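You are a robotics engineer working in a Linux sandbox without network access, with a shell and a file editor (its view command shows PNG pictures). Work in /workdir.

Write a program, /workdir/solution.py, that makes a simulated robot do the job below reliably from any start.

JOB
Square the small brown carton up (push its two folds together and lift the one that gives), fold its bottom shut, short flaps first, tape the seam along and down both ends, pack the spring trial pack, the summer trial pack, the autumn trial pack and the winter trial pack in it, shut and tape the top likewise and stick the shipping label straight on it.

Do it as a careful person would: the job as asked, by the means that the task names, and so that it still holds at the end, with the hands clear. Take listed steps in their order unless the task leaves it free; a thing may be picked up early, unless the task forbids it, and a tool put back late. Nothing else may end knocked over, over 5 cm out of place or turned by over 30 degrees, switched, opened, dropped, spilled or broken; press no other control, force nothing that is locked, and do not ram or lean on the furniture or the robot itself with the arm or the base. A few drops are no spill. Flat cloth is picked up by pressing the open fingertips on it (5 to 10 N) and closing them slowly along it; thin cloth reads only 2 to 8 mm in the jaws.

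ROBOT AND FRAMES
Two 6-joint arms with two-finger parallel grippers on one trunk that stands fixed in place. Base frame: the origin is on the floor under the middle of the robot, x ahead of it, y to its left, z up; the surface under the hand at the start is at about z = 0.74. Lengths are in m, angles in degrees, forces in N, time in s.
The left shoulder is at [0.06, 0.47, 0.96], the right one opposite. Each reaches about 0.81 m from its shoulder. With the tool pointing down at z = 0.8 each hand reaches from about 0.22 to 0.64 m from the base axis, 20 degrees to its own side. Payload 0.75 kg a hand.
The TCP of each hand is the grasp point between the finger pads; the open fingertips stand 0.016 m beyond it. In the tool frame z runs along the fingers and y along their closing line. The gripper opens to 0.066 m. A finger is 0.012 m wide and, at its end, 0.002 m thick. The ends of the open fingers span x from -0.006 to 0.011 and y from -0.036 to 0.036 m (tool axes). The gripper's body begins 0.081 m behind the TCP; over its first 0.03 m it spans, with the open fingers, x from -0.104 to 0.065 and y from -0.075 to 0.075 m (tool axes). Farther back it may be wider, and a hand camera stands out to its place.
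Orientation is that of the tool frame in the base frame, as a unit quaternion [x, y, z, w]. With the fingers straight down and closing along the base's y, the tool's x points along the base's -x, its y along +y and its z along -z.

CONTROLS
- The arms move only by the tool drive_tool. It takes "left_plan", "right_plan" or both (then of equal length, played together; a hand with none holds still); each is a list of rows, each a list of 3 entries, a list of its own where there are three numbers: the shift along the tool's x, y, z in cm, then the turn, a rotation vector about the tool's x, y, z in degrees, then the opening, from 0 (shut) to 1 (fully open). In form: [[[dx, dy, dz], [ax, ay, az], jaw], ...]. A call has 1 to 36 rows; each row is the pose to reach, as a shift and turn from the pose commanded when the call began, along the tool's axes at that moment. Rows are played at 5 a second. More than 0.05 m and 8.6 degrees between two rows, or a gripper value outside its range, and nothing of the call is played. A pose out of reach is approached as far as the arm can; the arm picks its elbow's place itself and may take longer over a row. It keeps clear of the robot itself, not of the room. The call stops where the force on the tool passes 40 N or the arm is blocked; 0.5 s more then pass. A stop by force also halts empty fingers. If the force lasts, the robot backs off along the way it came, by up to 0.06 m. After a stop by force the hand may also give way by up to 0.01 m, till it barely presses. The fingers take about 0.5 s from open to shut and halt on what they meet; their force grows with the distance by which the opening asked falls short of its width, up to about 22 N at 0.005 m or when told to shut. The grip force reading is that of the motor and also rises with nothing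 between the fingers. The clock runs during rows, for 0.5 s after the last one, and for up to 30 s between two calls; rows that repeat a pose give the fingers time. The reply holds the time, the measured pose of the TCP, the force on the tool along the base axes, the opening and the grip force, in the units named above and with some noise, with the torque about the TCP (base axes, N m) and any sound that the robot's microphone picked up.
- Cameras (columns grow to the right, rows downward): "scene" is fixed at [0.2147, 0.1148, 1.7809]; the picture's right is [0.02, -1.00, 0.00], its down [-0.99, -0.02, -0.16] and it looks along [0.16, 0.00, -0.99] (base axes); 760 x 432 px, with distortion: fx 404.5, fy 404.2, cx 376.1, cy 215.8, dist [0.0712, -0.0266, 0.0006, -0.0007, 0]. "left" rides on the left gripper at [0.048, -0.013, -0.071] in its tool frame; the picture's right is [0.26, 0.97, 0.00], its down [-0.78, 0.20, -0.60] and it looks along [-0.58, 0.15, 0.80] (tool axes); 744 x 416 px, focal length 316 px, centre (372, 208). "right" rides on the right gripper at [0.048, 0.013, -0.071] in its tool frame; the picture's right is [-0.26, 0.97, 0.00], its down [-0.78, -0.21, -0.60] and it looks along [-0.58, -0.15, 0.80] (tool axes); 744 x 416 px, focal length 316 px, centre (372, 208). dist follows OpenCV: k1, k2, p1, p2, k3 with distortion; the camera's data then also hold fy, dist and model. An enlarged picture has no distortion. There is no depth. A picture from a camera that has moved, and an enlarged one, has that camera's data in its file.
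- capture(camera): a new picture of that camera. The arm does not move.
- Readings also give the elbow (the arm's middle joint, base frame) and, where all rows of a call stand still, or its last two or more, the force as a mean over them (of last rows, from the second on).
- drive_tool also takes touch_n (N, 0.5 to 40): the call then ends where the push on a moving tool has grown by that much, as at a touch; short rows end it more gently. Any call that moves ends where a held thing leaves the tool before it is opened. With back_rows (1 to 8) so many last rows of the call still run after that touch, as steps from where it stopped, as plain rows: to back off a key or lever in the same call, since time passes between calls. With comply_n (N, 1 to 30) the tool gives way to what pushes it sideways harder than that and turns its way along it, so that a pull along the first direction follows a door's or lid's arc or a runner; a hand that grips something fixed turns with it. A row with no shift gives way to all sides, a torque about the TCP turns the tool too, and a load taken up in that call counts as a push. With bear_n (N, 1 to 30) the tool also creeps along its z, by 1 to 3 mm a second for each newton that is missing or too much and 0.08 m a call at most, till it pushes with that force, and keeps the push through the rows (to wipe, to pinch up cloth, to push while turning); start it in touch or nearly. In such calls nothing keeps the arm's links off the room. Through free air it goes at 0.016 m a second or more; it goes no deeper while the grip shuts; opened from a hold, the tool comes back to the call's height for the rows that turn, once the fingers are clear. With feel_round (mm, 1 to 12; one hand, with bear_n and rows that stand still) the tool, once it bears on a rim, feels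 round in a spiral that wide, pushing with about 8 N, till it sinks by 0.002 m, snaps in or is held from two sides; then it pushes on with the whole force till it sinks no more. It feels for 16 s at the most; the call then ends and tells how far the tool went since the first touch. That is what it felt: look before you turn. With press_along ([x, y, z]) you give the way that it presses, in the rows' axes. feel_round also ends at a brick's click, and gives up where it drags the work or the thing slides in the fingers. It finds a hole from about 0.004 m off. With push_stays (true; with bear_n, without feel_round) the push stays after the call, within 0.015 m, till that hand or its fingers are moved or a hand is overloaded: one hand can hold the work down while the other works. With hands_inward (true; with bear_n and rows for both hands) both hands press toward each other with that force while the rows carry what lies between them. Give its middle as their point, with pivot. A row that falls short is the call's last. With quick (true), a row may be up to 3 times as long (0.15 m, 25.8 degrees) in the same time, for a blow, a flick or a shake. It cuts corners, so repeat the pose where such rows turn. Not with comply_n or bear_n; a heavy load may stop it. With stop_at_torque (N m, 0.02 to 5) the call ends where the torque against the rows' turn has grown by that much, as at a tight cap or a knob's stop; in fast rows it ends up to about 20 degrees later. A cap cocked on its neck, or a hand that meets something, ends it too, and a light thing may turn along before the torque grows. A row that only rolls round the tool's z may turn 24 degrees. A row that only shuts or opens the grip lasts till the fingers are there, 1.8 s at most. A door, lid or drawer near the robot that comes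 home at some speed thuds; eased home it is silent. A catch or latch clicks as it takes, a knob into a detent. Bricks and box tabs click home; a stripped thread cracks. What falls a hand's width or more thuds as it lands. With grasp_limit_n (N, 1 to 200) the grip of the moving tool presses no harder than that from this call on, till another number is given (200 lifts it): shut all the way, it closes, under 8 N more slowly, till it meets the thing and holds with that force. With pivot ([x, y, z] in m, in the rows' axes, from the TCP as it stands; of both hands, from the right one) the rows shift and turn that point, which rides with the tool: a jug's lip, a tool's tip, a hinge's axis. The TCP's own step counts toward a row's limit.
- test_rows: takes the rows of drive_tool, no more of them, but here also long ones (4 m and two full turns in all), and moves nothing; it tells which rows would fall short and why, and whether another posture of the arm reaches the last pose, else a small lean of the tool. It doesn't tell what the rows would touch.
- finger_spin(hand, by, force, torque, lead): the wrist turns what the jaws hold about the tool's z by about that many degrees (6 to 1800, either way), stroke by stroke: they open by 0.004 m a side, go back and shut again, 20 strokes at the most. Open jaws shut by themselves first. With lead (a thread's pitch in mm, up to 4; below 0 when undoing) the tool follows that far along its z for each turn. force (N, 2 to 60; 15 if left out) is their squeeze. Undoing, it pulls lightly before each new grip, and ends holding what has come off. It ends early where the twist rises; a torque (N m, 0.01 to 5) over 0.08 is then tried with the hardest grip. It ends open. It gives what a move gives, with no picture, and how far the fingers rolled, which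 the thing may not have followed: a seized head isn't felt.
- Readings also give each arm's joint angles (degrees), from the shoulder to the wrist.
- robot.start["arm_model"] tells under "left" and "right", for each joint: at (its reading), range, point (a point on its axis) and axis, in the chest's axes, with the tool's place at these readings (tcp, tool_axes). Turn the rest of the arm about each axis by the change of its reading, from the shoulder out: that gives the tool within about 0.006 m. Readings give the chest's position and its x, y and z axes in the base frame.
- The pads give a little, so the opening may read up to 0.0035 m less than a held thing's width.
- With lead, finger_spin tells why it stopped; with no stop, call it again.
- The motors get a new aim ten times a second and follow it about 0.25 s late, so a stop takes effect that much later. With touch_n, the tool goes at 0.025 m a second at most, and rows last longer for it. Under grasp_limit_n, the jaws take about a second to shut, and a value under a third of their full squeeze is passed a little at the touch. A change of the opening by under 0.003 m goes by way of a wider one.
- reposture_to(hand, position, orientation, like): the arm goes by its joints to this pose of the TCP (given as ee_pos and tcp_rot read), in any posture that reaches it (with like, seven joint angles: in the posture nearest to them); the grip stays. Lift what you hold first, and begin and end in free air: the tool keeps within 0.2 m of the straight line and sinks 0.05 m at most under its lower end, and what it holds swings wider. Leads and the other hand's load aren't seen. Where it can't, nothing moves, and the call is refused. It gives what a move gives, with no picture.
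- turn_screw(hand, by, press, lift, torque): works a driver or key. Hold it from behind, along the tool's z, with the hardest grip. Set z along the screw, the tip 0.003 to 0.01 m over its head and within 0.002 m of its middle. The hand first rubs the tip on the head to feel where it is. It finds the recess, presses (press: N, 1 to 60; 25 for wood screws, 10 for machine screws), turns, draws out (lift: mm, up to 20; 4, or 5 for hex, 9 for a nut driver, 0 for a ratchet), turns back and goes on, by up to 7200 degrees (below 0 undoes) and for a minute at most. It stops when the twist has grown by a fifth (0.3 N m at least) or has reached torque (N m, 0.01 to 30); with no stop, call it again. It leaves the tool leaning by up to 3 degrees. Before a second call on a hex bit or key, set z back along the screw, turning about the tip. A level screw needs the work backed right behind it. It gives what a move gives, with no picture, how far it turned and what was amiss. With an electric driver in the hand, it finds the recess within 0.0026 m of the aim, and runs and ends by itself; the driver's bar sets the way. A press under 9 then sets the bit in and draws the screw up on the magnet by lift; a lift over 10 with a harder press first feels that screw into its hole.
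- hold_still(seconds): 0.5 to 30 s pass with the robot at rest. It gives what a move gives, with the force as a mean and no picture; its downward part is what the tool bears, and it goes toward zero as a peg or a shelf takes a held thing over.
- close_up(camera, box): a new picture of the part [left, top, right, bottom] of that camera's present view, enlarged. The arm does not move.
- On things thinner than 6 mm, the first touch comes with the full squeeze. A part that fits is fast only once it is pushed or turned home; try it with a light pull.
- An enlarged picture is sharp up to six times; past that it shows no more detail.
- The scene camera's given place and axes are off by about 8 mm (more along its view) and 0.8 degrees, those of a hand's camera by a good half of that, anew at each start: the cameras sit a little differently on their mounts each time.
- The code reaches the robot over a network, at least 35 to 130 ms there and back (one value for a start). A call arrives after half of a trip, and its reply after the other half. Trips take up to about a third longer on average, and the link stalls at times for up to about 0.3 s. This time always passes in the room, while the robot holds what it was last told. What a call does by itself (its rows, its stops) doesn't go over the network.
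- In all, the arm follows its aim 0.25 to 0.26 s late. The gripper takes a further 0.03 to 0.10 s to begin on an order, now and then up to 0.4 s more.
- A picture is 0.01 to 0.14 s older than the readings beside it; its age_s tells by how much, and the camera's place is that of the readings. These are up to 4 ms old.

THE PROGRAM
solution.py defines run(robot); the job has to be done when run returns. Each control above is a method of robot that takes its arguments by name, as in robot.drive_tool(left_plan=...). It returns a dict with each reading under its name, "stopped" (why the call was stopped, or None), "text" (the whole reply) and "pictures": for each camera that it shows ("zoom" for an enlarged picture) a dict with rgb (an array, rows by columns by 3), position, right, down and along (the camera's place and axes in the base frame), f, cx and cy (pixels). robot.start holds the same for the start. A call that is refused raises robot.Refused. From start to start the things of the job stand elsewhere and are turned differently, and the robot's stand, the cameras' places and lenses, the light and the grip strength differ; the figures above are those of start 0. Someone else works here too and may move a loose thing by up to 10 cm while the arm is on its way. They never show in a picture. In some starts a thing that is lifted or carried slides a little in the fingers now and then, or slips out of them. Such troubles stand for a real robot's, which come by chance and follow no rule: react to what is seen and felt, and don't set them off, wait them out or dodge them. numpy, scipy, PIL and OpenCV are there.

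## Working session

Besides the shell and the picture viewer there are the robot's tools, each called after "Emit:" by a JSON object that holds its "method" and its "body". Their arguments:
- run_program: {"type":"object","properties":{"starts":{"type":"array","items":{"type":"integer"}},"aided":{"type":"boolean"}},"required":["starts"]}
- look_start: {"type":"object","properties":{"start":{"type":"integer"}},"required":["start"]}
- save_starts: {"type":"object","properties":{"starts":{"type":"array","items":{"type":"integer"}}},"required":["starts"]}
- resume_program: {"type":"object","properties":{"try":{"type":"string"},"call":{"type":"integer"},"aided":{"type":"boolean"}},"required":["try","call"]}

Start 0 reads:
clock: 0.0
left_ee_pos: [0.4067, 0.3984, 1.0573]
left_tcp_rot: [0.0, 1.0, 0.0, -0.007]
left_ft_force: [-1.5, -0.2, 1.0]
left_moment: [-0.01, -0.03, 0.03]
left_gripper_width: 0.0661
left_finger_force: 0.0
left_joint angles: [11.6, -0.5, 0.0, 91.2, 0.1, 90.1, 11.5]
left_elbow: [0.1154, 0.4589, 1.2645]
right_ee_pos: [0.3494, -0.0454, 0.9817]
right_tcp_rot: [-0.004, 1.0, -0.006, -0.005]
right_ft_force: [-0.5, 0.6, -0.6]
right_moment: [0.0, 0.02, 0.04]
right_gripper_width: 0.0661
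right_finger_force: 0.1
right_joint angles: [55.7, 34.0, 0.0, 54.8, 0.1, 92.2, 55.3]
right_elbow: [0.1814, -0.2903, 1.176]
chest position: [0.0, -0.0001, 0.96]
chest axes: [[1.0, 0.0, 0.0], [0.0, 1.0, 0.0], [0.0, 0.0, 1.0]]
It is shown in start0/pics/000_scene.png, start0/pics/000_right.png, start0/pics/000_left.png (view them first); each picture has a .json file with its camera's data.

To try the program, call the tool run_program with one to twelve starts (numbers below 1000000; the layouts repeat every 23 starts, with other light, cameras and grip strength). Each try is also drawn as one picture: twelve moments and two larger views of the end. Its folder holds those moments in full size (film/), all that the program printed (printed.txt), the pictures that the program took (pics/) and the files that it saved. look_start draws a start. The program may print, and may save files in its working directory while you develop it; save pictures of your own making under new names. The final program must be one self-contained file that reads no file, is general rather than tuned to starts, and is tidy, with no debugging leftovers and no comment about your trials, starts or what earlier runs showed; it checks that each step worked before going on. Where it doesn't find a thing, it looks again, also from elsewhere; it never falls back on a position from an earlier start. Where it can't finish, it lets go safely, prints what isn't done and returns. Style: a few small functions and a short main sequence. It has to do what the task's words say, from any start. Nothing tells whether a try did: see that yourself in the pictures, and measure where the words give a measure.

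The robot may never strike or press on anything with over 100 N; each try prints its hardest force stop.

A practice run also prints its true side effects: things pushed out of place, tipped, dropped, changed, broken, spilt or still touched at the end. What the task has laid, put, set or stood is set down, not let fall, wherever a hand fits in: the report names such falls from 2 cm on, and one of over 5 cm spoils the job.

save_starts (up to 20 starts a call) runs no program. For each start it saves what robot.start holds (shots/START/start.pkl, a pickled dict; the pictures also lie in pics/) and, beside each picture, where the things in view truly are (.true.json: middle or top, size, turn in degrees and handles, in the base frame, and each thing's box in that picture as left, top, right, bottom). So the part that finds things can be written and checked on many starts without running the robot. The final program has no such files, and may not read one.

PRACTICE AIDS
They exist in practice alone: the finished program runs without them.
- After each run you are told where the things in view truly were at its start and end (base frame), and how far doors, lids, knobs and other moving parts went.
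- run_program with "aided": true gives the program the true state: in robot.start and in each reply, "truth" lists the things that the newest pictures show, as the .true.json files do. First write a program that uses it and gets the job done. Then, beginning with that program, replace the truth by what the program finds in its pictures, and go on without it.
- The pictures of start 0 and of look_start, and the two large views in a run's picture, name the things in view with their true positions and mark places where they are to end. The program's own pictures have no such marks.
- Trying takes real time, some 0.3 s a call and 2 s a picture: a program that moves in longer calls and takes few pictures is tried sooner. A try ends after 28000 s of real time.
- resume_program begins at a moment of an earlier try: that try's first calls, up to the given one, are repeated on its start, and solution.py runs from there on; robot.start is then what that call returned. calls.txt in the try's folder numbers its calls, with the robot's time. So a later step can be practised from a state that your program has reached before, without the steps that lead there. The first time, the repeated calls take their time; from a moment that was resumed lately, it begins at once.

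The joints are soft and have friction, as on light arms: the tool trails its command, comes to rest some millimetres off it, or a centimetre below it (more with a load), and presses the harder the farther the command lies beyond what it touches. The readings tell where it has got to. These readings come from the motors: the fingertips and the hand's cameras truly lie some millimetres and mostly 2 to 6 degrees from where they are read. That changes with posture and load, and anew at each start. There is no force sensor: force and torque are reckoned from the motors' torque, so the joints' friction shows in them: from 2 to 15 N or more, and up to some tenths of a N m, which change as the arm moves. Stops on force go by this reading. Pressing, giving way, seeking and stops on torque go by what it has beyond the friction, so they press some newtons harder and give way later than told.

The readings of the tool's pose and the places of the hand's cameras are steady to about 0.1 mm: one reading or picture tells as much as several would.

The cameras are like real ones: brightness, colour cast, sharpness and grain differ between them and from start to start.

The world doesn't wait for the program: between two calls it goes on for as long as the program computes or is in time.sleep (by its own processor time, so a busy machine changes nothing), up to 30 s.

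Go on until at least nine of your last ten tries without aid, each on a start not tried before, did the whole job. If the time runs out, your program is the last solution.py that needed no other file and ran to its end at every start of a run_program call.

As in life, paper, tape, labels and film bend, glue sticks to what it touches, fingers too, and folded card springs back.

```bash
cd /workdir; ls -laR . | head -50; for f in start0/pics/*.json; do echo $f; cat $f; echo; done; nproc; free -g
```

```text
.:
total 16
drwxr-xr-x  4 agent agent 4096 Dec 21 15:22 .
drwxr-xr-x 22 root  root  4096 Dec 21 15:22 ..
drwxr-xr-x  2 agent agent 4096 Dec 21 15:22 pics
drwxr-xr-x  3 agent agent 4096 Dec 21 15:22 start0

./pics:
total 8
drwxr-xr-x 2 agent agent 4096 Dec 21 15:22 .
drwxr-xr-x 4 agent agent 4096 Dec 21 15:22 ..

./start0:
total 12
drwxr-xr-x 3 agent agent 4096 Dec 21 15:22 .
drwxr-xr-x 4 agent agent 4096 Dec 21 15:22 ..
drwxr-xr-x 2 agent agent 4096 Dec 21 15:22 pics

./start0/pics:
total 1136
drwxr-xr-x 2 agent agent   4096 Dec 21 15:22 .
drwxr-xr-x 3 agent agent   4096 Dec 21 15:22 ..
-rw-r--r-- 1 agent agent    196 Jan  1  1970 000_left.json
-rw-r--r-- 1 agent agent 332780 Jan  1  1970 000_left.png
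-rw-r--r-- 1 agent agent    200 Jan  1  1970 000_right.json
-rw-r--r-- 1 agent agent 381637 Jan  1  1970 000_right.png
-rw-r--r-- 1 agent agent    276 Jan  1  1970 000_scene.json
-rw-r--r-- 1 agent agent 421778 Jan  1  1970 000_scene.png
start0/pics/000_left.json
{"position": [0.3605, 0.3851, 1.1289], "right": [-0.2552, 0.9669, 0.0057], "down": [0.7844, 0.2035, 0.586], "along": [0.5654, 0.154, -0.8104], "f": 316.0, "cx": 372.0, "cy": 208.0, "age_s": 0.028}
start0/pics/000_right.json
{"position": [0.3025, -0.0326, 1.0539], "right": [0.2497, 0.9682, -0.0141], "down": [0.7836, -0.1935, 0.5904], "along": [0.5689, -0.1584, -0.807], "f": 316.0, "cx": 372.0, "cy": 208.0, "age_s": 0.053}
start0/pics/000_scene.json
{"position": [0.2147, 0.1148, 1.7809], "right": [0.0211, -0.9998, 0.0], "down": [-0.9866, -0.0208, -0.1621], "along": [0.162, 0.0034, -0.9868], "f": 404.5, "cx": 376.1, "cy": 215.8, "fy": 404.2, "dist": [0.0712, -0.0266, 0.0006, -0.0007, 0], "model": "radial", "age_s": 0.064}
2
               total        used        free      shared  buff/cache   available
Mem:               3           0           3           0           0           3
Swap:              0           0           0
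```

View /workdir/start0/pics/000_scene.png

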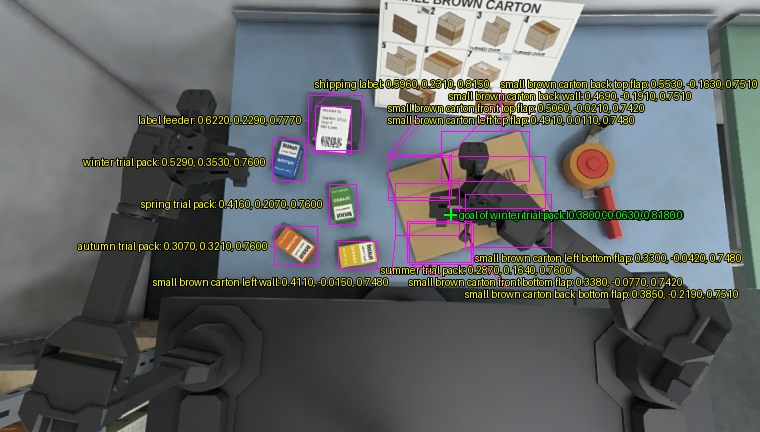

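View /workdir/start0/pics/000_right.png

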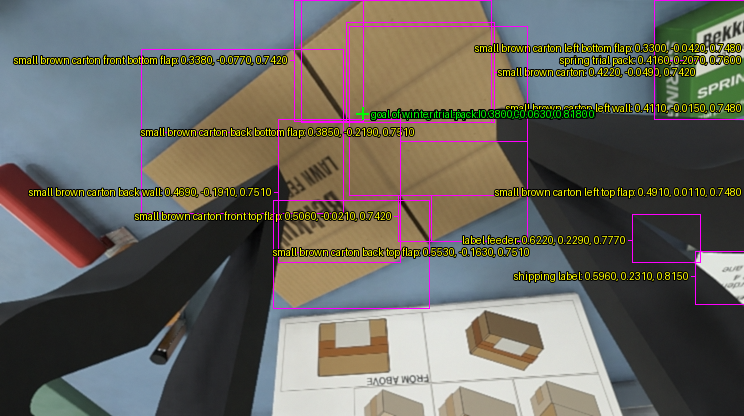

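View /workdir/start0/pics/000_left.png

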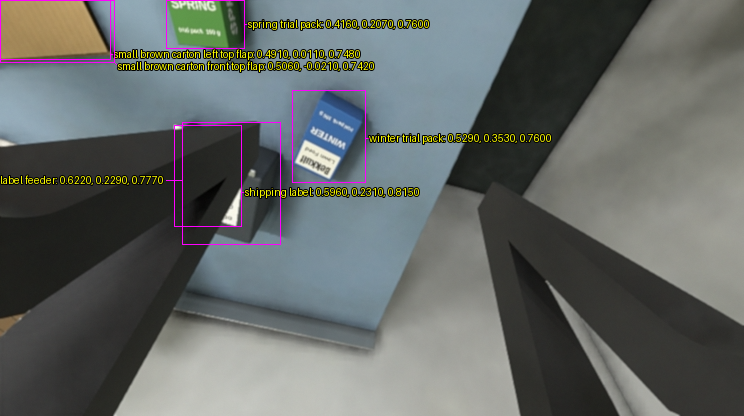

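Emit:
{"method": "save_starts", "body": {"starts": [0,1,2,3,4,5,6,7,8,9,10,11,12,13,14,15,16,17,18,19]}}

```text
shots/0: start.pkl, pics/000_scene.true.json, pics/000_right.true.json, pics/000_left.true.json
shots/1: start.pkl, pics/000_scene.true.json, pics/000_right.true.json, pics/000_left.true.json
shots/2: start.pkl, pics/000_scene.true.json, pics/000_right.true.json, pics/000_left.true.json
shots/3: start.pkl, pics/000_scene.true.json, pics/000_right.true.json, pics/000_left.true.json
shots/4: start.pkl, pics/000_scene.true.json, pics/000_right.true.json, pics/000_left.true.json
shots/5: start.pkl, pics/000_scene.true.json, pics/000_right.true.json, pics/000_left.true.json
shots/6: start.pkl, pics/000_scene.true.json, pics/000_right.true.json, pics/000_left.true.json
shots/7: start.pkl, pics/000_scene.true.json, pics/000_right.true.json, pics/000_left.true.json
shots/8: start.pkl, pics/000_scene.true.json, pics/000_right.true.json, pics/000_left.true.json
shots/9: start.pkl, pics/000_scene.true.json, pics/000_right.true.json, pics/000_left.true.json
shots/10: start.pkl, pics/000_scene.true.json, pics/000_right.true.json, pics/000_left.true.json
shots/11: start.pkl, pics/000_scene.true.json, pics/000_right.true.json, pics/000_left.true.json
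shots/12: start.pkl, pics/000_scene.true.json, pics/000_right.true.json, pics/000_left.true.json
shots/13: start.pkl, pics/000_scene.true.json, pics/000_right.true.json, pics/000_left.true.json
shots/14: start.pkl, pics/000_scene.true.json, pics/000_right.true.json, pics/000_left.true.json
shots/15: start.pkl, pics/000_scene.true.json, pics/000_right.true.json, pics/000_left.true.json
shots/16: start.pkl, pics/000_scene.true.json, pics/000_right.true.json, pics/000_left.true.json
shots/17: start.pkl, pics/000_scene.true.json, pics/000_right.true.json, pics/000_left.true.json
shots/18: start.pkl, pics/000_scene.true.json, pics/000_right.true.json, pics/000_left.true.json
shots/19: start.pkl, pics/000_scene.true.json, pics/000_right.true.json, pics/000_left.true.json
```

Emit:
{"method": "look_start", "body": {"start": 1}}

```text
clock: 0.0
left_ee_pos: [0.3679, 0.286, 1.0015]
left_tcp_rot: [0.001, 1.0, 0.004, -0.006]
left_ft_force: [0.7, 0.0, -0.1]
left_moment: [0.02, 0.0, -0.02]
left_gripper_width: 0.0659
left_finger_force: 0.0
left_joint angles: [30.9, 1.5, 0.0, 99.5, 0.0, 79.9, 30.7]
left_elbow: [0.1161, 0.4348, 1.2577]
right_ee_pos: [0.2844, -0.0466, 1.0234]
right_tcp_rot: [-0.003, 1.0, -0.006, -0.003]
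right_ft_force: [-0.5, -0.6, -0.5]
right_moment: [0.03, 0.0, 0.01]
right_gripper_width: 0.0657
right_finger_force: 0.1
right_joint angles: [62.1, 25.4, 0.0, 61.2, 0.1, 94.2, 61.7]
right_elbow: [0.1433, -0.3067, 1.2025]
chest position: [-0.0, 0.0, 0.9599]
chest axes: [[1.0, 0.0, 0.0], [0.0, 1.0, 0.0], [0.0, 0.0, 1.0]]
pictures: runs/002_start1/pics/000_scene.png, runs/002_start1/pics/000_right.png, runs/002_start1/pics/000_left.png
```

```bash
cd /workdir; ls shots/0 shots/0/pics; python3 -c "
import json
d=json.load(open('shots/0/pics/000_scene.true.json'))
print(type(d))
if isinstance(d,dict):
    for k,v in d.items():
        if isinstance(v,list):
            print(k)
            for x in v: print('  ',x)
        else: print(k,v)
else:
    for x in d: print(x)
"; python3 -c "
import pickle
d=pickle.load(open('/workdir/shots/0/start.pkl','rb'))
for k,v in d.items():
    if k=='pictures':
        for c,p in v.items(): print(c,{a:(b.shape if hasattr(b,'shape') and b.ndim>1 else b) for a,b in p.items()})
    else: print(k,v)
"; python3 -V; pip list 2>/dev/null
```

```text
shots/0:
pics
start.pkl

shots/0/pics:
000_left.json
000_left.png
000_left.true.json
000_right.json
000_right.png
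000_right.true.json
000_scene.json
000_scene.png
000_scene.true.json
<class 'dict'>
time_s 0.0
things
   {'name': 'small brown carton', 'centre': [0.422, -0.049, 0.742], 'size': [0.22, 0.101, 0.004], 'yaw': -72.0, 'tilt': 0, 'foot_top_z': [0.74, 0.743]}
   {'name': 'spring trial pack', 'centre': [0.416, 0.207, 0.76], 'size': [0.052, 0.09, 0.04], 'yaw': 101.0, 'tilt': 0, 'foot_top_z': [0.74, 0.78], 'box': [329, 184, 356, 224]}
   {'name': 'small brown carton inside', 'top': [0.38, -0.063, 0.818], 'size': [0.208, 0.138], 'yaw': -72.0}
   {'name': 'summer trial pack', 'centre': [0.287, 0.164, 0.76], 'size': [0.052, 0.09, 0.04], 'yaw': -169.0, 'tilt': 0, 'foot_top_z': [0.74, 0.78], 'box': [338, 241, 377, 268]}
   {'name': 'autumn trial pack', 'centre': [0.307, 0.321, 0.76], 'size': [0.052, 0.09, 0.04], 'yaw': 146.0, 'tilt': 0, 'foot_top_z': [0.74, 0.78], 'box': [274, 226, 317, 265]}
   {'name': 'winter trial pack', 'centre': [0.529, 0.353, 0.76], 'size': [0.052, 0.09, 0.04], 'yaw': -103.0, 'tilt': 0, 'foot_top_z': [0.74, 0.78], 'box': [272, 139, 304, 180]}
   {'name': 'shipping label', 'centre': [0.596, 0.231, 0.815], 'size': [0.076, 0.114, 0.0], 'yaw': -95.0, 'tilt': 0, 'foot_top_z': [0.814, 0.816], 'box': [315, 106, 351, 153]}
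   {'name': 'small brown carton left bottom flap', 'centre': [0.33, -0.042, 0.748], 'handles': [[0.31, -0.074, 0.749]], 'moves': 'turns', 'axis': [0.31, -0.95, 0.03], 'pivot': [0.366, -0.03, 0.748], 'now': 0.0, 'shut_open': [90.0, 0.0], 'box': [407, 221, 471, 262]}
   {'name': 'small brown carton front bottom flap', 'centre': [0.338, -0.077, 0.742], 'handles': [[0.298, -0.052, 0.742]], 'moves': 'turns', 'axis': [-0.31, 0.95, 0.0], 'pivot': [0.374, -0.065, 0.742], 'now': 0.0, 'shut_open': [90.0, 0.0], 'box': [409, 223, 473, 264]}
   {'name': 'small brown carton left wall', 'centre': [0.411, -0.015, 0.748], 'moves': 'turns', 'axis': [-0.95, -0.31, 0.0], 'pivot': [0.434, -0.087, 0.749], 'now': 2.0, 'shut_open': [90.0, 0.0], 'box': [395, 183, 459, 235]}
   {'name': 'small brown carton left top flap', 'centre': [0.491, 0.011, 0.748], 'handles': [[0.52, 0.021, 0.748]], 'moves': 'turns', 'axis': [-0.31, 0.95, -0.03], 'pivot': [0.455, -0.001, 0.748], 'now': 0.0, 'shut_open': [90.0, 0.0], 'box': [388, 157, 449, 200]}
   {'name': 'small brown carton back bottom flap', 'centre': [0.385, -0.219, 0.751], 'handles': [[0.368, -0.262, 0.751]], 'moves': 'turns', 'axis': [0.31, -0.95, 0.0], 'pivot': [0.421, -0.207, 0.751], 'now': 0.0, 'shut_open': [90.0, 0.0], 'box': [465, 194, 551, 247]}
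   {'name': 'small brown carton front top flap', 'centre': [0.506, -0.021, 0.742], 'handles': [[0.534, -0.011, 0.742]], 'moves': 'turns', 'axis': [0.31, -0.95, 0.0], 'pivot': [0.47, -0.033, 0.742], 'now': 0.0, 'shut_open': [90.0, 0.0], 'box': [388, 155, 451, 197]}
   {'name': 'small brown carton back wall', 'centre': [0.469, -0.191, 0.751], 'moves': 'turns', 'axis': [-0.95, -0.31, 0.0], 'pivot': [0.504, -0.295, 0.749], 'now': 178.0, 'shut_open': [90.0, 0.0], 'box': [449, 156, 545, 208]}
   {'name': 'small brown carton back top flap', 'centre': [0.553, -0.163, 0.751], 'handles': [[0.582, -0.154, 0.751]], 'moves': 'turns', 'axis': [-0.31, 0.95, 0.0], 'pivot': [0.517, -0.175, 0.751], 'now': 0.0, 'shut_open': [90.0, 0.0], 'box': [441, 131, 529, 181]}
   {'name': 'label feeder', 'centre': [0.622, 0.229, 0.777], 'size': [0.12, 0.118, 0.075], 'yaw': -95.0, 'tilt': 0, 'foot_top_z': [0.74, 0.815], 'box': [308, 95, 362, 150]}
stopped None
text clock: 0.0
left_ee_pos: [0.4067, 0.3984, 1.0573]
left_tcp_rot: [0.0, 1.0, 0.0, -0.007]
left_ft_force: [-1.5, -0.2, 1.0]
left_moment: [-0.01, -0.03, 0.03]
left_gripper_width: 0.0661
left_finger_force: 0.0
left_joint angles: [11.6, -0.5, 0.0, 91.2, 0.1, 90.1, 11.5]
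left_elbow: [0.1154, 0.4589, 1.2645]
right_ee_pos: [0.3494, -0.0454, 0.9817]
right_tcp_rot: [-0.004, 1.0, -0.006, -0.005]
right_ft_force: [-0.5, 0.6, -0.6]
right_moment: [0.0, 0.02, 0.04]
right_gripper_width: 0.0661
right_finger_force: 0.1
right_joint angles: [55.7, 34.0, 0.0, 54.8, 0.1, 92.2, 55.3]
right_elbow: [0.1814, -0.2903, 1.176]
chest position: [0.0, -0.0001, 0.96]
chest axes: [[1.0, 0.0, 0.0], [0.0, 1.0, 0.0], [0.0, 0.0, 1.0]]
clock 0.0
left_ee_pos [0.4067, 0.3984, 1.0573]
left_tcp_rot [0.0, 1.0, 0.0, -0.007]
left_ft_force [-1.5, -0.2, 1.0]
left_moment [-0.01, -0.03, 0.03]
left_gripper_width 0.0661
left_finger_force 0.0
left_joint angles [11.6, -0.5, 0.0, 91.2, 0.1, 90.1, 11.5]
left_elbow [0.1154, 0.4589, 1.2645]
right_ee_pos [0.3494, -0.0454, 0.9817]
right_tcp_rot [-0.004, 1.0, -0.006, -0.005]
right_ft_force [-0.5, 0.6, -0.6]
right_moment [0.0, 0.02, 0.04]
right_gripper_width 0.0661
right_finger_force 0.1
right_joint angles [55.7, 34.0, 0.0, 54.8, 0.1, 92.2, 55.3]
right_elbow [0.1814, -0.2903, 1.176]
chest position [0.0, -0.0001, 0.96]
chest axes [[1.0, 0.0, 0.0], [0.0, 1.0, 0.0], [0.0, 0.0, 1.0]]
scene {'position': array([0.2147, 0.1148, 1.7809]), 'right': array([ 0.0211, -0.9998,  0.    ]), 'down': array([-0.9866, -0.0208, -0.1621]), 'along': array([ 0.162 ,  0.0034, -0.9868]), 'f': 404.5, 'cx': 376.1, 'cy': 215.8, 'fy': 404.2, 'dist': array([ 0.0712, -0.0266,  0.0006, -0.0007,  0.    ]), 'model': 'radial', 'age_s': 0.064, 'rgb': (432, 760, 3)}
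right {'position': array([ 0.3025, -0.0326,  1.0539]), 'right': array([ 0.2497,  0.9682, -0.0141]), 'down': array([ 0.7836, -0.1935,  0.5904]), 'along': array([ 0.5689, -0.1584, -0.807 ]), 'f': 316.0, 'cx': 372.0, 'cy': 208.0, 'age_s': 0.053, 'rgb': (416, 744, 3)}
left {'position': array([0.3605, 0.3851, 1.1289]), 'right': array([-0.2552,  0.9669,  0.0057]), 'down': array([0.7844, 0.2035, 0.586 ]), 'along': array([ 0.5654,  0.154 , -0.8104]), 'f': 316.0, 'cx': 372.0, 'cy': 208.0, 'age_s': 0.028, 'rgb': (416, 744, 3)}
arm_model {'left': {'at': [11.62, -0.49, 0.0, 91.17, 0.12, 90.14, 11.53], 'range': [[-175.0, 175.0], [-104.0, 70.0], [0.0, 0.0], [2.0, 178.0], [-175.0, 175.0], [-105.0, 126.0], [-175.0, 175.0]], 'point': [[0.06, 0.47, -0.048], [0.06, 0.47, 0.0], [0.06, 0.47, 0.0], [0.1158, 0.4585, 0.3005], [0.3117, 0.4183, 0.2981], [0.4097, 0.3981, 0.2969], [0.4081, 0.3982, 0.1922]], 'axis': [[0.0, 0.0, -1.0], [0.2014, 0.9795, 0.0], [0.0, 0.0, 0.0], [0.2014, 0.9795, 0.0], [-0.9794, 0.2013, 0.0119], [0.2013, 0.9795, -0.0021], [0.0145, -0.0008, 0.9999]], 'slides': [False, False, False, False, False, False, False], 'tcp': [0.4068, 0.3983, 0.0972], 'tool_axes': [[-0.9999, 0.0007, 0.0137], [0.0007, 1.0, 0.0008], [-0.0137, 0.0008, -0.9999]]}, 'right': {'at': [55.7, 34.04, 0.0, 54.78, 0.11, 92.16, 55.29], 'range': [[-175.0, 175.0], [-104.0, 70.0], [0.0, 0.0], [2.0, 178.0], [-175.0, 175.0], [-105.0, 126.0], [-175.0, 175.0]], 'point': [[0.06, -0.47, -0.0481], [0.06, -0.47, 0.0], [0.06, -0.47, 0.0], [0.1824, -0.2905, 0.2153], [0.2951, -0.1253, 0.2194], [0.3514, -0.0427, 0.2215], [0.3503, -0.0441, 0.1168]], 'axis': [[0.0, 0.0, 1.0], [-0.8261, 0.5635, 0.0], [0.0, 0.0, 0.0], [-0.8261, 0.5635, 0.0], [0.5634, 0.826, 0.0207], [-0.8262, 0.5634, 0.0019], [-0.0111, -0.013, -0.9999]], 'slides':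 [False, False, False, False, False, False, False], 'tcp': [0.3493, -0.0453, 0.0218], 'tool_axes': [[-0.9999, -0.0064, 0.0104], [-0.0065, 0.9999, -0.0129], [-0.0103, -0.013, -0.9999]]}}
Python 3.13.15
```

View /workdir/runs/002_start1/pics/000_scene.png

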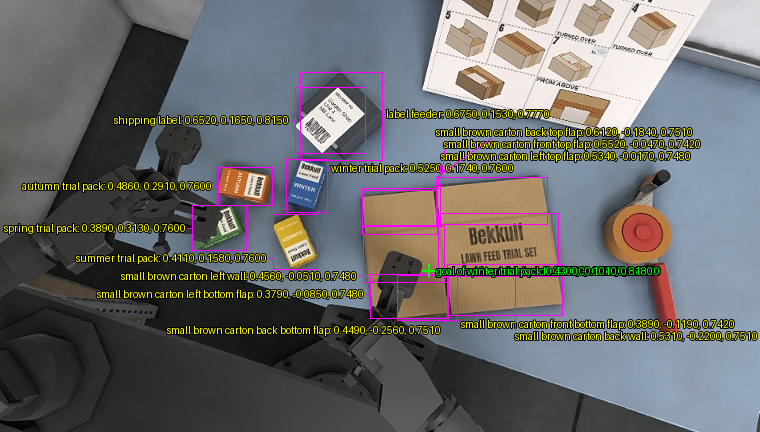

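```bash
cd /workdir; mkdir -p tmp; python3 -c "
import pickle, numpy as np
from PIL import Image, ImageDraw
for k in range(0,20,6):
    ims=[]
    W=Image.new('RGB',(1520,1296))
    for i,s in enumerate(range(k,min(20,k+6))):
        d=pickle.load(open(f'shots/{s}/start.pkl','rb'))
        im=Image.fromarray(d['pictures']['scene']['rgb'])
        ImageDraw.Draw(im).text((5,5),str(s),fill=(255,255,0))
        W.paste(im,((i%2)*760,(i//2)*432))
    W.save(f'tmp/m{k}.png')
"
python3 -c "
import json,pickle,numpy as np
for s in range(20):
    d=pickle.load(open(f'/workdir/shots/{s}/start.pkl','rb'))
    p=d['pictures']['scene']
    print(s,p['position'],p['along'],p['f'],p['rgb'].shape,p['dist'], d['left_ee_pos'],d['right_ee_pos'], d['chest position'])
    t=json.load(open(f'/workdir/shots/{s}/pics/000_scene.true.json'))['things']
    for x in t:
        if 'size' in x: print('    ',x['name'],x.get('centre',x.get('top')),x['size'],x['yaw'])
" | head -130
```

```text
0 [0.2147 0.1148 1.7809] [ 0.162   0.0034 -0.9868] 404.5 (432, 760, 3) [ 0.0712 -0.0266  0.0006 -0.0007  0.    ] [0.4067, 0.3984, 1.0573] [0.3494, -0.0454, 0.9817] [0.0, -0.0001, 0.96]
     small brown carton [0.422, -0.049, 0.742] [0.22, 0.101, 0.004] -72.0
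     spring trial pack [0.416, 0.207, 0.76] [0.052, 0.09, 0.04] 101.0
     small brown carton inside [0.38, -0.063, 0.818] [0.208, 0.138] -72.0
     summer trial pack [0.287, 0.164, 0.76] [0.052, 0.09, 0.04] -169.0
     autumn trial pack [0.307, 0.321, 0.76] [0.052, 0.09, 0.04] 146.0
     winter trial pack [0.529, 0.353, 0.76] [0.052, 0.09, 0.04] -103.0
     shipping label [0.596, 0.231, 0.815] [0.076, 0.114, 0.0] -95.0
     label feeder [0.622, 0.229, 0.777] [0.12, 0.118, 0.075] -95.0
1 [ 0.3076 -0.0402  1.8388] [ 0.183   0.0606 -0.9812] 554.7 (432, 760, 3) [ 0.0712 -0.0266  0.0006 -0.0007  0.    ] [0.3679, 0.286, 1.0015] [0.2844, -0.0466, 1.0234] [-0.0, 0.0, 0.9599]
     small brown carton [0.471, -0.083, 0.742] [0.22, 0.101, 0.004] -66.0
     spring trial pack [0.389, 0.313, 0.76] [0.052, 0.09, 0.04] -138.0
     small brown carton inside [0.43, -0.101, 0.818] [0.208, 0.138] -66.0
     summer trial pack [0.411, 0.158, 0.76] [0.052, 0.09, 0.04] 133.0
     autumn trial pack [0.486, 0.291, 0.76] [0.052, 0.09, 0.04] -173.0
     winter trial pack [0.525, 0.174, 0.76] [0.052, 0.09, 0.04] -89.0
     shipping label [0.652, 0.165, 0.815] [0.076, 0.114, 0.0] -118.0
     label feeder [0.675, 0.153, 0.777] [0.12, 0.118, 0.075] -118.0
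2 [0.1616 0.1721 1.8204] [ 0.228  -0.0712 -0.971 ] 389.2 (432, 760, 3) [ 0.0712 -0.0266  0.0006 -0.0007  0.    ] [0.4244, 0.3861, 0.9742] [0.2806, -0.0665, 1.0524] [0.0001, 0.0001, 0.96]
     spring trial pack [0.426, 0.154, 0.76] [0.052, 0.09, 0.04] 113.0
     small brown carton inside [0.355, -0.045, 0.818] [0.208, 0.138] -90.0
     summer trial pack [0.271, 0.159, 0.76] [0.052, 0.09, 0.04] -18.0
     autumn trial pack [0.437, 0.348, 0.76] [0.052, 0.09, 0.04] -51.0
     winter trial pack [0.578, 0.106, 0.76] [0.052, 0.09, 0.04] -167.0
     shipping label [0.555, 0.23, 0.815] [0.076, 0.114, 0.0] -90.0
     label feeder [0.581, 0.23, 0.777] [0.12, 0.118, 0.075] -90.0
3 [ 0.0443 -0.1845  2.138 ] [ 0.3159  0.1783 -0.9319] 568.9 (432, 760, 3) [ 0.0712 -0.0266  0.0006 -0.0007  0.    ] [0.4819, 0.3423, 0.9779] [0.2773, -0.0781, 1.036] [-0.0001, -0.0, 0.9599]
     spring trial pack [0.444, 0.108, 0.76] [0.052, 0.09, 0.04] -13.0
     small brown carton inside [0.454, -0.094, 0.818] [0.208, 0.138] -93.0
     summer trial pack [0.333, 0.234, 0.76] [0.052, 0.09, 0.04] -126.0
     autumn trial pack [0.416, 0.394, 0.76] [0.052, 0.09, 0.04] -137.0
     winter trial pack [0.555, 0.07, 0.76] [0.052, 0.09, 0.04] 83.0
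     shipping label [0.565, 0.259, 0.815] [0.076, 0.114, 0.0] -80.0
     label feeder [0.59, 0.264, 0.777] [0.12, 0.118, 0.075] -80.0
4 [ 0.2643 -0.6977  1.4096] [ 0.2129  0.7443 -0.633 ] 416.0 (432, 760, 3) [ 0.0712 -0.0266  0.0006 -0.0007  0.    ] [0.3736, 0.3397, 1.0417] [0.3504, -0.0359, 0.993] [0.0, 0.0, 0.9599]
     small brown carton [0.45, -0.101, 0.742] [0.22, 0.101, 0.004] -91.0
     spring trial pack [0.393, 0.392, 0.76] [0.052, 0.09, 0.04] 35.0
     small brown carton inside [0.406, -0.1, 0.818] [0.208, 0.138] -91.0
     summer trial pack [0.362, 0.263, 0.76] [0.052, 0.09, 0.04] -177.0
     autumn trial pack [0.472, 0.203, 0.76] [0.052, 0.09, 0.04] 2.0
     winter trial pack [0.36, 0.132, 0.76] [0.052, 0.09, 0.04] -140.0
     shipping label [0.604, 0.239, 0.815] [0.076, 0.114, 0.0] -70.0
5 [ 0.1838 -0.0551  1.7804] [ 0.2268  0.0614 -0.972 ] 412.9 (432, 760, 3) [ 0.0712 -0.0266  0.0006 -0.0007  0.    ] [0.4304, 0.3374, 1.0578] [0.3449, -0.068, 0.9894] [-0.0001, 0.0001, 0.9598]
     spring trial pack [0.301, 0.263, 0.76] [0.052, 0.09, 0.04] -143.0
     small brown carton inside [0.284, -0.083, 0.818] [0.208, 0.138] -71.0
     summer trial pack [0.338, 0.142, 0.76] [0.052, 0.09, 0.04] 25.0
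     autumn trial pack [0.481, 0.297, 0.76] [0.052, 0.09, 0.04] -169.0
     winter trial pack [0.476, 0.159, 0.76] [0.052, 0.09, 0.04] -125.0
     shipping label [0.625, 0.184, 0.815] [0.076, 0.114, 0.0] -80.0
     label feeder [0.651, 0.188, 0.777] [0.12, 0.118, 0.075] -80.0
     leaflet [0.744, -0.125, 0.873] [0.42, 0.193, 0.265] -76.0
6 [0.1219 0.0626 1.8121] [ 0.2517 -0.039  -0.967 ] 467.3 (432, 760, 3) [ 0.0712 -0.0266  0.0006 -0.0007  0.    ] [0.4303, 0.246, 0.9908] [0.349, -0.046, 0.9929] [0.0, -0.0002, 0.96]
     spring trial pack [0.427, 0.173, 0.76] [0.052, 0.09, 0.04] -177.0
     small brown carton inside [0.343, -0.099, 0.818] [0.208, 0.138] -74.0
     summer trial pack [0.408, 0.336, 0.76] [0.052, 0.09, 0.04] 13.0
     autumn trial pack [0.638, 0.08, 0.76] [0.052, 0.09, 0.04] 27.0
     winter trial pack [0.313, 0.116, 0.76] [0.052, 0.09, 0.04] -51.0
     shipping label [0.603, 0.214, 0.815] [0.076, 0.114, 0.0] -80.0
     label feeder [0.628, 0.219, 0.777] [0.12, 0.118, 0.075] -80.0
7 [ 0.1712 -0.095   1.7898] [ 0.2536  0.1943 -0.9476] 539.9 (432, 760, 3) [ 0.0712 -0.0266  0.0006 -0.0007  0.    ] [0.3997, 0.3329, 1.0112] [0.352, -0.0207, 0.9919] [0.0, 0.0001, 0.96]
     small brown carton [0.468, -0.067, 0.742] [0.22, 0.101, 0.004] -105.0
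     spring trial pack [0.311, 0.347, 0.76] [0.052, 0.09, 0.04] 128.0
     small brown carton inside [0.425, -0.056, 0.818] [0.208, 0.138] -105.0
     summer trial pack [0.331, 0.203, 0.76] [0.052, 0.09, 0.04] -8.0
     autumn trial pack [0.447, 0.322, 0.76] [0.052, 0.09, 0.04] 62.0
     winter trial pack [0.427, 0.15, 0.76] [0.052, 0.09, 0.04] 38.0
     shipping label [0.555, 0.23, 0.815] [0.076, 0.114, 0.0] -90.0
     label feeder [0.581, 0.23, 0.777] [0.12, 0.118, 0.075] -90.0
8 [ 0.1935 -0.2445  1.7912] [ 0.174   0.334  -0.9264] 382.3 (432, 760, 3) [ 0.0712 -0.0266  0.0006 -0.0007  0.    ] [0.4066, 0.3103, 1.045] [0.2816, -0.0607, 1.0725] [0.0, -0.0, 0.9601]
     spring trial pack [0.454, 0.326, 0.76] [0.052, 0.09, 0.04] 140.0
     small brown carton inside [0.362, -0.111, 0.818] [0.208, 0.138] -81.0
     summer trial pack [0.339, 0.374, 0.76] [0.052, 0.09, 0.04] -25.0
     autumn trial pack [0.433, 0.16, 0.76] [0.052, 0.09, 0.04] 52.0
     winter trial pack [0.583, 0.166, 0.76] [0.052, 0.09, 0.04] 120.0
     shipping label [0.575, 0.329, 0.815] [0.076, 0.114, 0.0] -117.0
     label feeder [0.599, 0.317, 0.777] [0.12, 0.118, 0.075] -117.0
9 [0.1491 0.1148 1.7787] [ 0.2466 -0.0626 -0.9671] 396.9 (432, 760, 3) [ 0.0712 -0.0266  0.0006 -0.0007  0.    ] [0.4017, 0.3411, 1.0551] [0.2876, 0.0017, 0.9476] [-0.0, 0.0001, 0.9599]
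     small brown carton [0.335, -0.076, 0.742] [0.22, 0.101, 0.004] -77.0
     spring trial pack [0.322, 0.327, 0.76] [0.052, 0.09, 0.04] 33.0
     small brown carton inside [0.291, -0.086, 0.818] [0.208, 0.138] -77.0
     summer trial pack [0.318, 0.205, 0.76] [0.052, 0.09, 0.04] 76.0
     autumn trial pack [0.445, 0.356, 0.76] [0.052, 0.09, 0.04] 1.0
     winter trial pack [0.443, 0.155, 0.76] [0.052, 0.09, 0.04] -104.0
     shipping label [0.588, 0.224, 0.815] [0.076, 0.114, 0.0] -79.0
     label feeder [0.614, 0.229, 0.777] [0.12, 0.118, 0.075] -79.0
10 [ 0.1455 -0.7208  1.3822] [ 0.2484  0.7628 -0.597 ] 449.0 (432, 760, 3) [ 0.0712 -0.0266  0.0006 -0.0007  0.    ] [0.4279, 0.3954, 1.0714] [0.2885, 0.0007, 1.0436] [-0.0001, 0.0001, 0.96]
     spring trial pack [0.246, 0.255, 0.76] [0.052, 0.09, 0.04] -58.0
     small brown carton inside [0.272, -0.116, 0.818] [0.208, 0.138] -56.0
     summer trial pack [0.389, 0.41, 0.76] [0.052, 0.09, 0.04] -66.0
     autumn trial pack [0.405, 0.235, 0.76] [0.052, 0.09, 0.04] -62.0
     winter trial pack [0.312, 0.11, 0.76] [0.052, 0.09, 0.04] -147.0
     shipping label [0.526, 0.193, 0.815] [0.076, 0.114, 0.0] -108.0
     label feeder [0.551, 0.185, 0.777] [0.12, 0.118, 0.075] -108.0
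11 [ 0.1784 -0.2662  1.7749] [ 0.1836  0.2885 -0.9397] 446.2 (432, 760, 3) [ 0.0712 -0.0266  0.0006 -0.0007  0.    ] [0.3392, 0.3075, 0.9808] [0.3487, -0.0509, 0.9849] [-0.0, 0.0, 0.96]
     small brown carton [0.387, -0.12, 0.742] [0.22, 0.101, 0.004] -88.0
     spring trial pack [0.31, 0.357, 0.76] [0.052, 0.09, 0.04] -109.0
     small brown carton inside [0.343, -0.122, 0.818] [0.208, 0.138] -88.0
     summer trial pack [0.29, 0.193, 0.76] [0.052, 0.09, 0.04] 73.0
     autumn trial pack [0.442, 0.344, 0.76] [0.052, 0.09, 0.04] 149.0
     winter trial pack [0.438, 0.142, 0.76] [0.052, 0.09, 0.04] 128.0
     shipping label [0.575, 0.172, 0.815] [0.076, 0.114, 0.0] -97.0
     label feeder [0.601, 0.168, 0.777] [0.12, 0.118, 0.075] -97.0
12 [-0.0685  0.1335  2.0893] [ 0.3468 -0.0633 -0.9358] 568.9 (432, 760, 3) [ 0.0712 -0.0266  0.0006 -0.0007  0.    ] [0.3354, 0.3615, 1.0571] [0.3483, -0.0532, 0.9825] [0.0001, 0.0001, 0.9602]
     spring trial pack [0.336, 0.341, 0.76] [0.052, 0.09, 0.04] 54.0
     small brown carton inside [0.325, -0.068, 0.818] [0.208, 0.138] -82.0
     summer trial pack [0.368, 0.179, 0.76] [0.052, 0.09, 0.04] 5.0
     autumn trial pack [0.467, 0.372, 0.76] [0.052, 0.09, 0.04] 123.0
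     winter trial pack [0.468, 0.219, 0.76] [0.052, 0.09, 0.04] -4.0
     shipping label [0.566, 0.208, 0.815] [0.076, 0.114, 0.0] -107.0
     label feeder [0.591, 0.201, 0.777] [0.12, 0.118, 0.075] -107.0
13 [0.0488 0.3028 2.1612] [ 0.3054 -0.1464 -0.9409] 568.9 (432, 760, 3) [ 0.0712 -0.0266  0.0006 -0.0007  0.    ] [0.4052, 0.3073, 1.036] [0.3476, -0.0546, 0.978] [-0.0, -0.0001, 0.9602]
     spring trial pack [0.492, 0.397, 0.76] [0.052, 0.09, 0.04] -111.0
     small brown carton inside [0.477, -0.011, 0.818] [0.208, 0.138] 170.0
     summer trial pack [0.332, 0.201, 0.76] [0.052, 0.09, 0.04] -103.0
     autumn trial pack [0.311, 0.329, 0.76] [0.052, 0.09, 0.04] 144.0
     winter trial pack [0.474, 0.22, 0.76] [0.052, 0.09, 0.04] -144.0
     shipping label [0.613, 0.222, 0.815] [0.076, 0.114, 0.0] -72.0
     label feeder [0.637, 0.23, 0.777] [0.12, 0.118, 0.075] -72.0
14 [ 0.2564 -0.0704  1.831 ] [ 0.2373  0.0563 -0.9698] 505.8 (432, 760, 3) [ 0.0712 -0.0266  0.0006 -0.0007  0.    ] [0.433, 0.3258, 1.0479] [0.3495, -0.0406, 0.9936] [-0.0, -0.0001, 0.9602]
     small brown carton [0.462, -0.097, 0.742] [0.22, 0.101, 0.004] -69.0
     spring trial pack [0.413, 0.293, 0.76] [0.052, 0.09, 0.04] -151.0
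     small brown carton inside [0.42, -0.113, 0.818] [0.208, 0.138] -69.0
     summer trial pack [0.403, 0.133, 0.76] [0.052, 0.09, 0.04] -70.0
     autumn trial pack [0.547, 0.334, 0.76] [0.052, 0.09, 0.04] -167.0
     winter trial pack [0.548, 0.189, 0.76] [0.052, 0.09, 0.04] -131.0
     shipping label [0.674, 0.184, 0.815] [0.076, 0.114, 0.0] -108.0
     label feeder [0.699, 0.175, 0.777] [0.12, 0.118, 0.075] -108.0
15 [ 0.1899 -0.0982  1.8378] [ 0.2455  0.1738 -0.9537] 559.3 (432, 760, 3) [ 0.0712 -0.0266  0.0006 -0.0007  0.    ] [0.3771, 0.3093, 1.0051] [0.289, -0.0139, 1.0635] [-0.0, 0.0001, 0.9599]
     small brown carton [0.459, -0.066, 0.742] [0.22, 0.101, 0.004] -104.0
     spring trial pack [0.283, 0.343, 0.76] [0.052, 0.09, 0.04] -18.0
```

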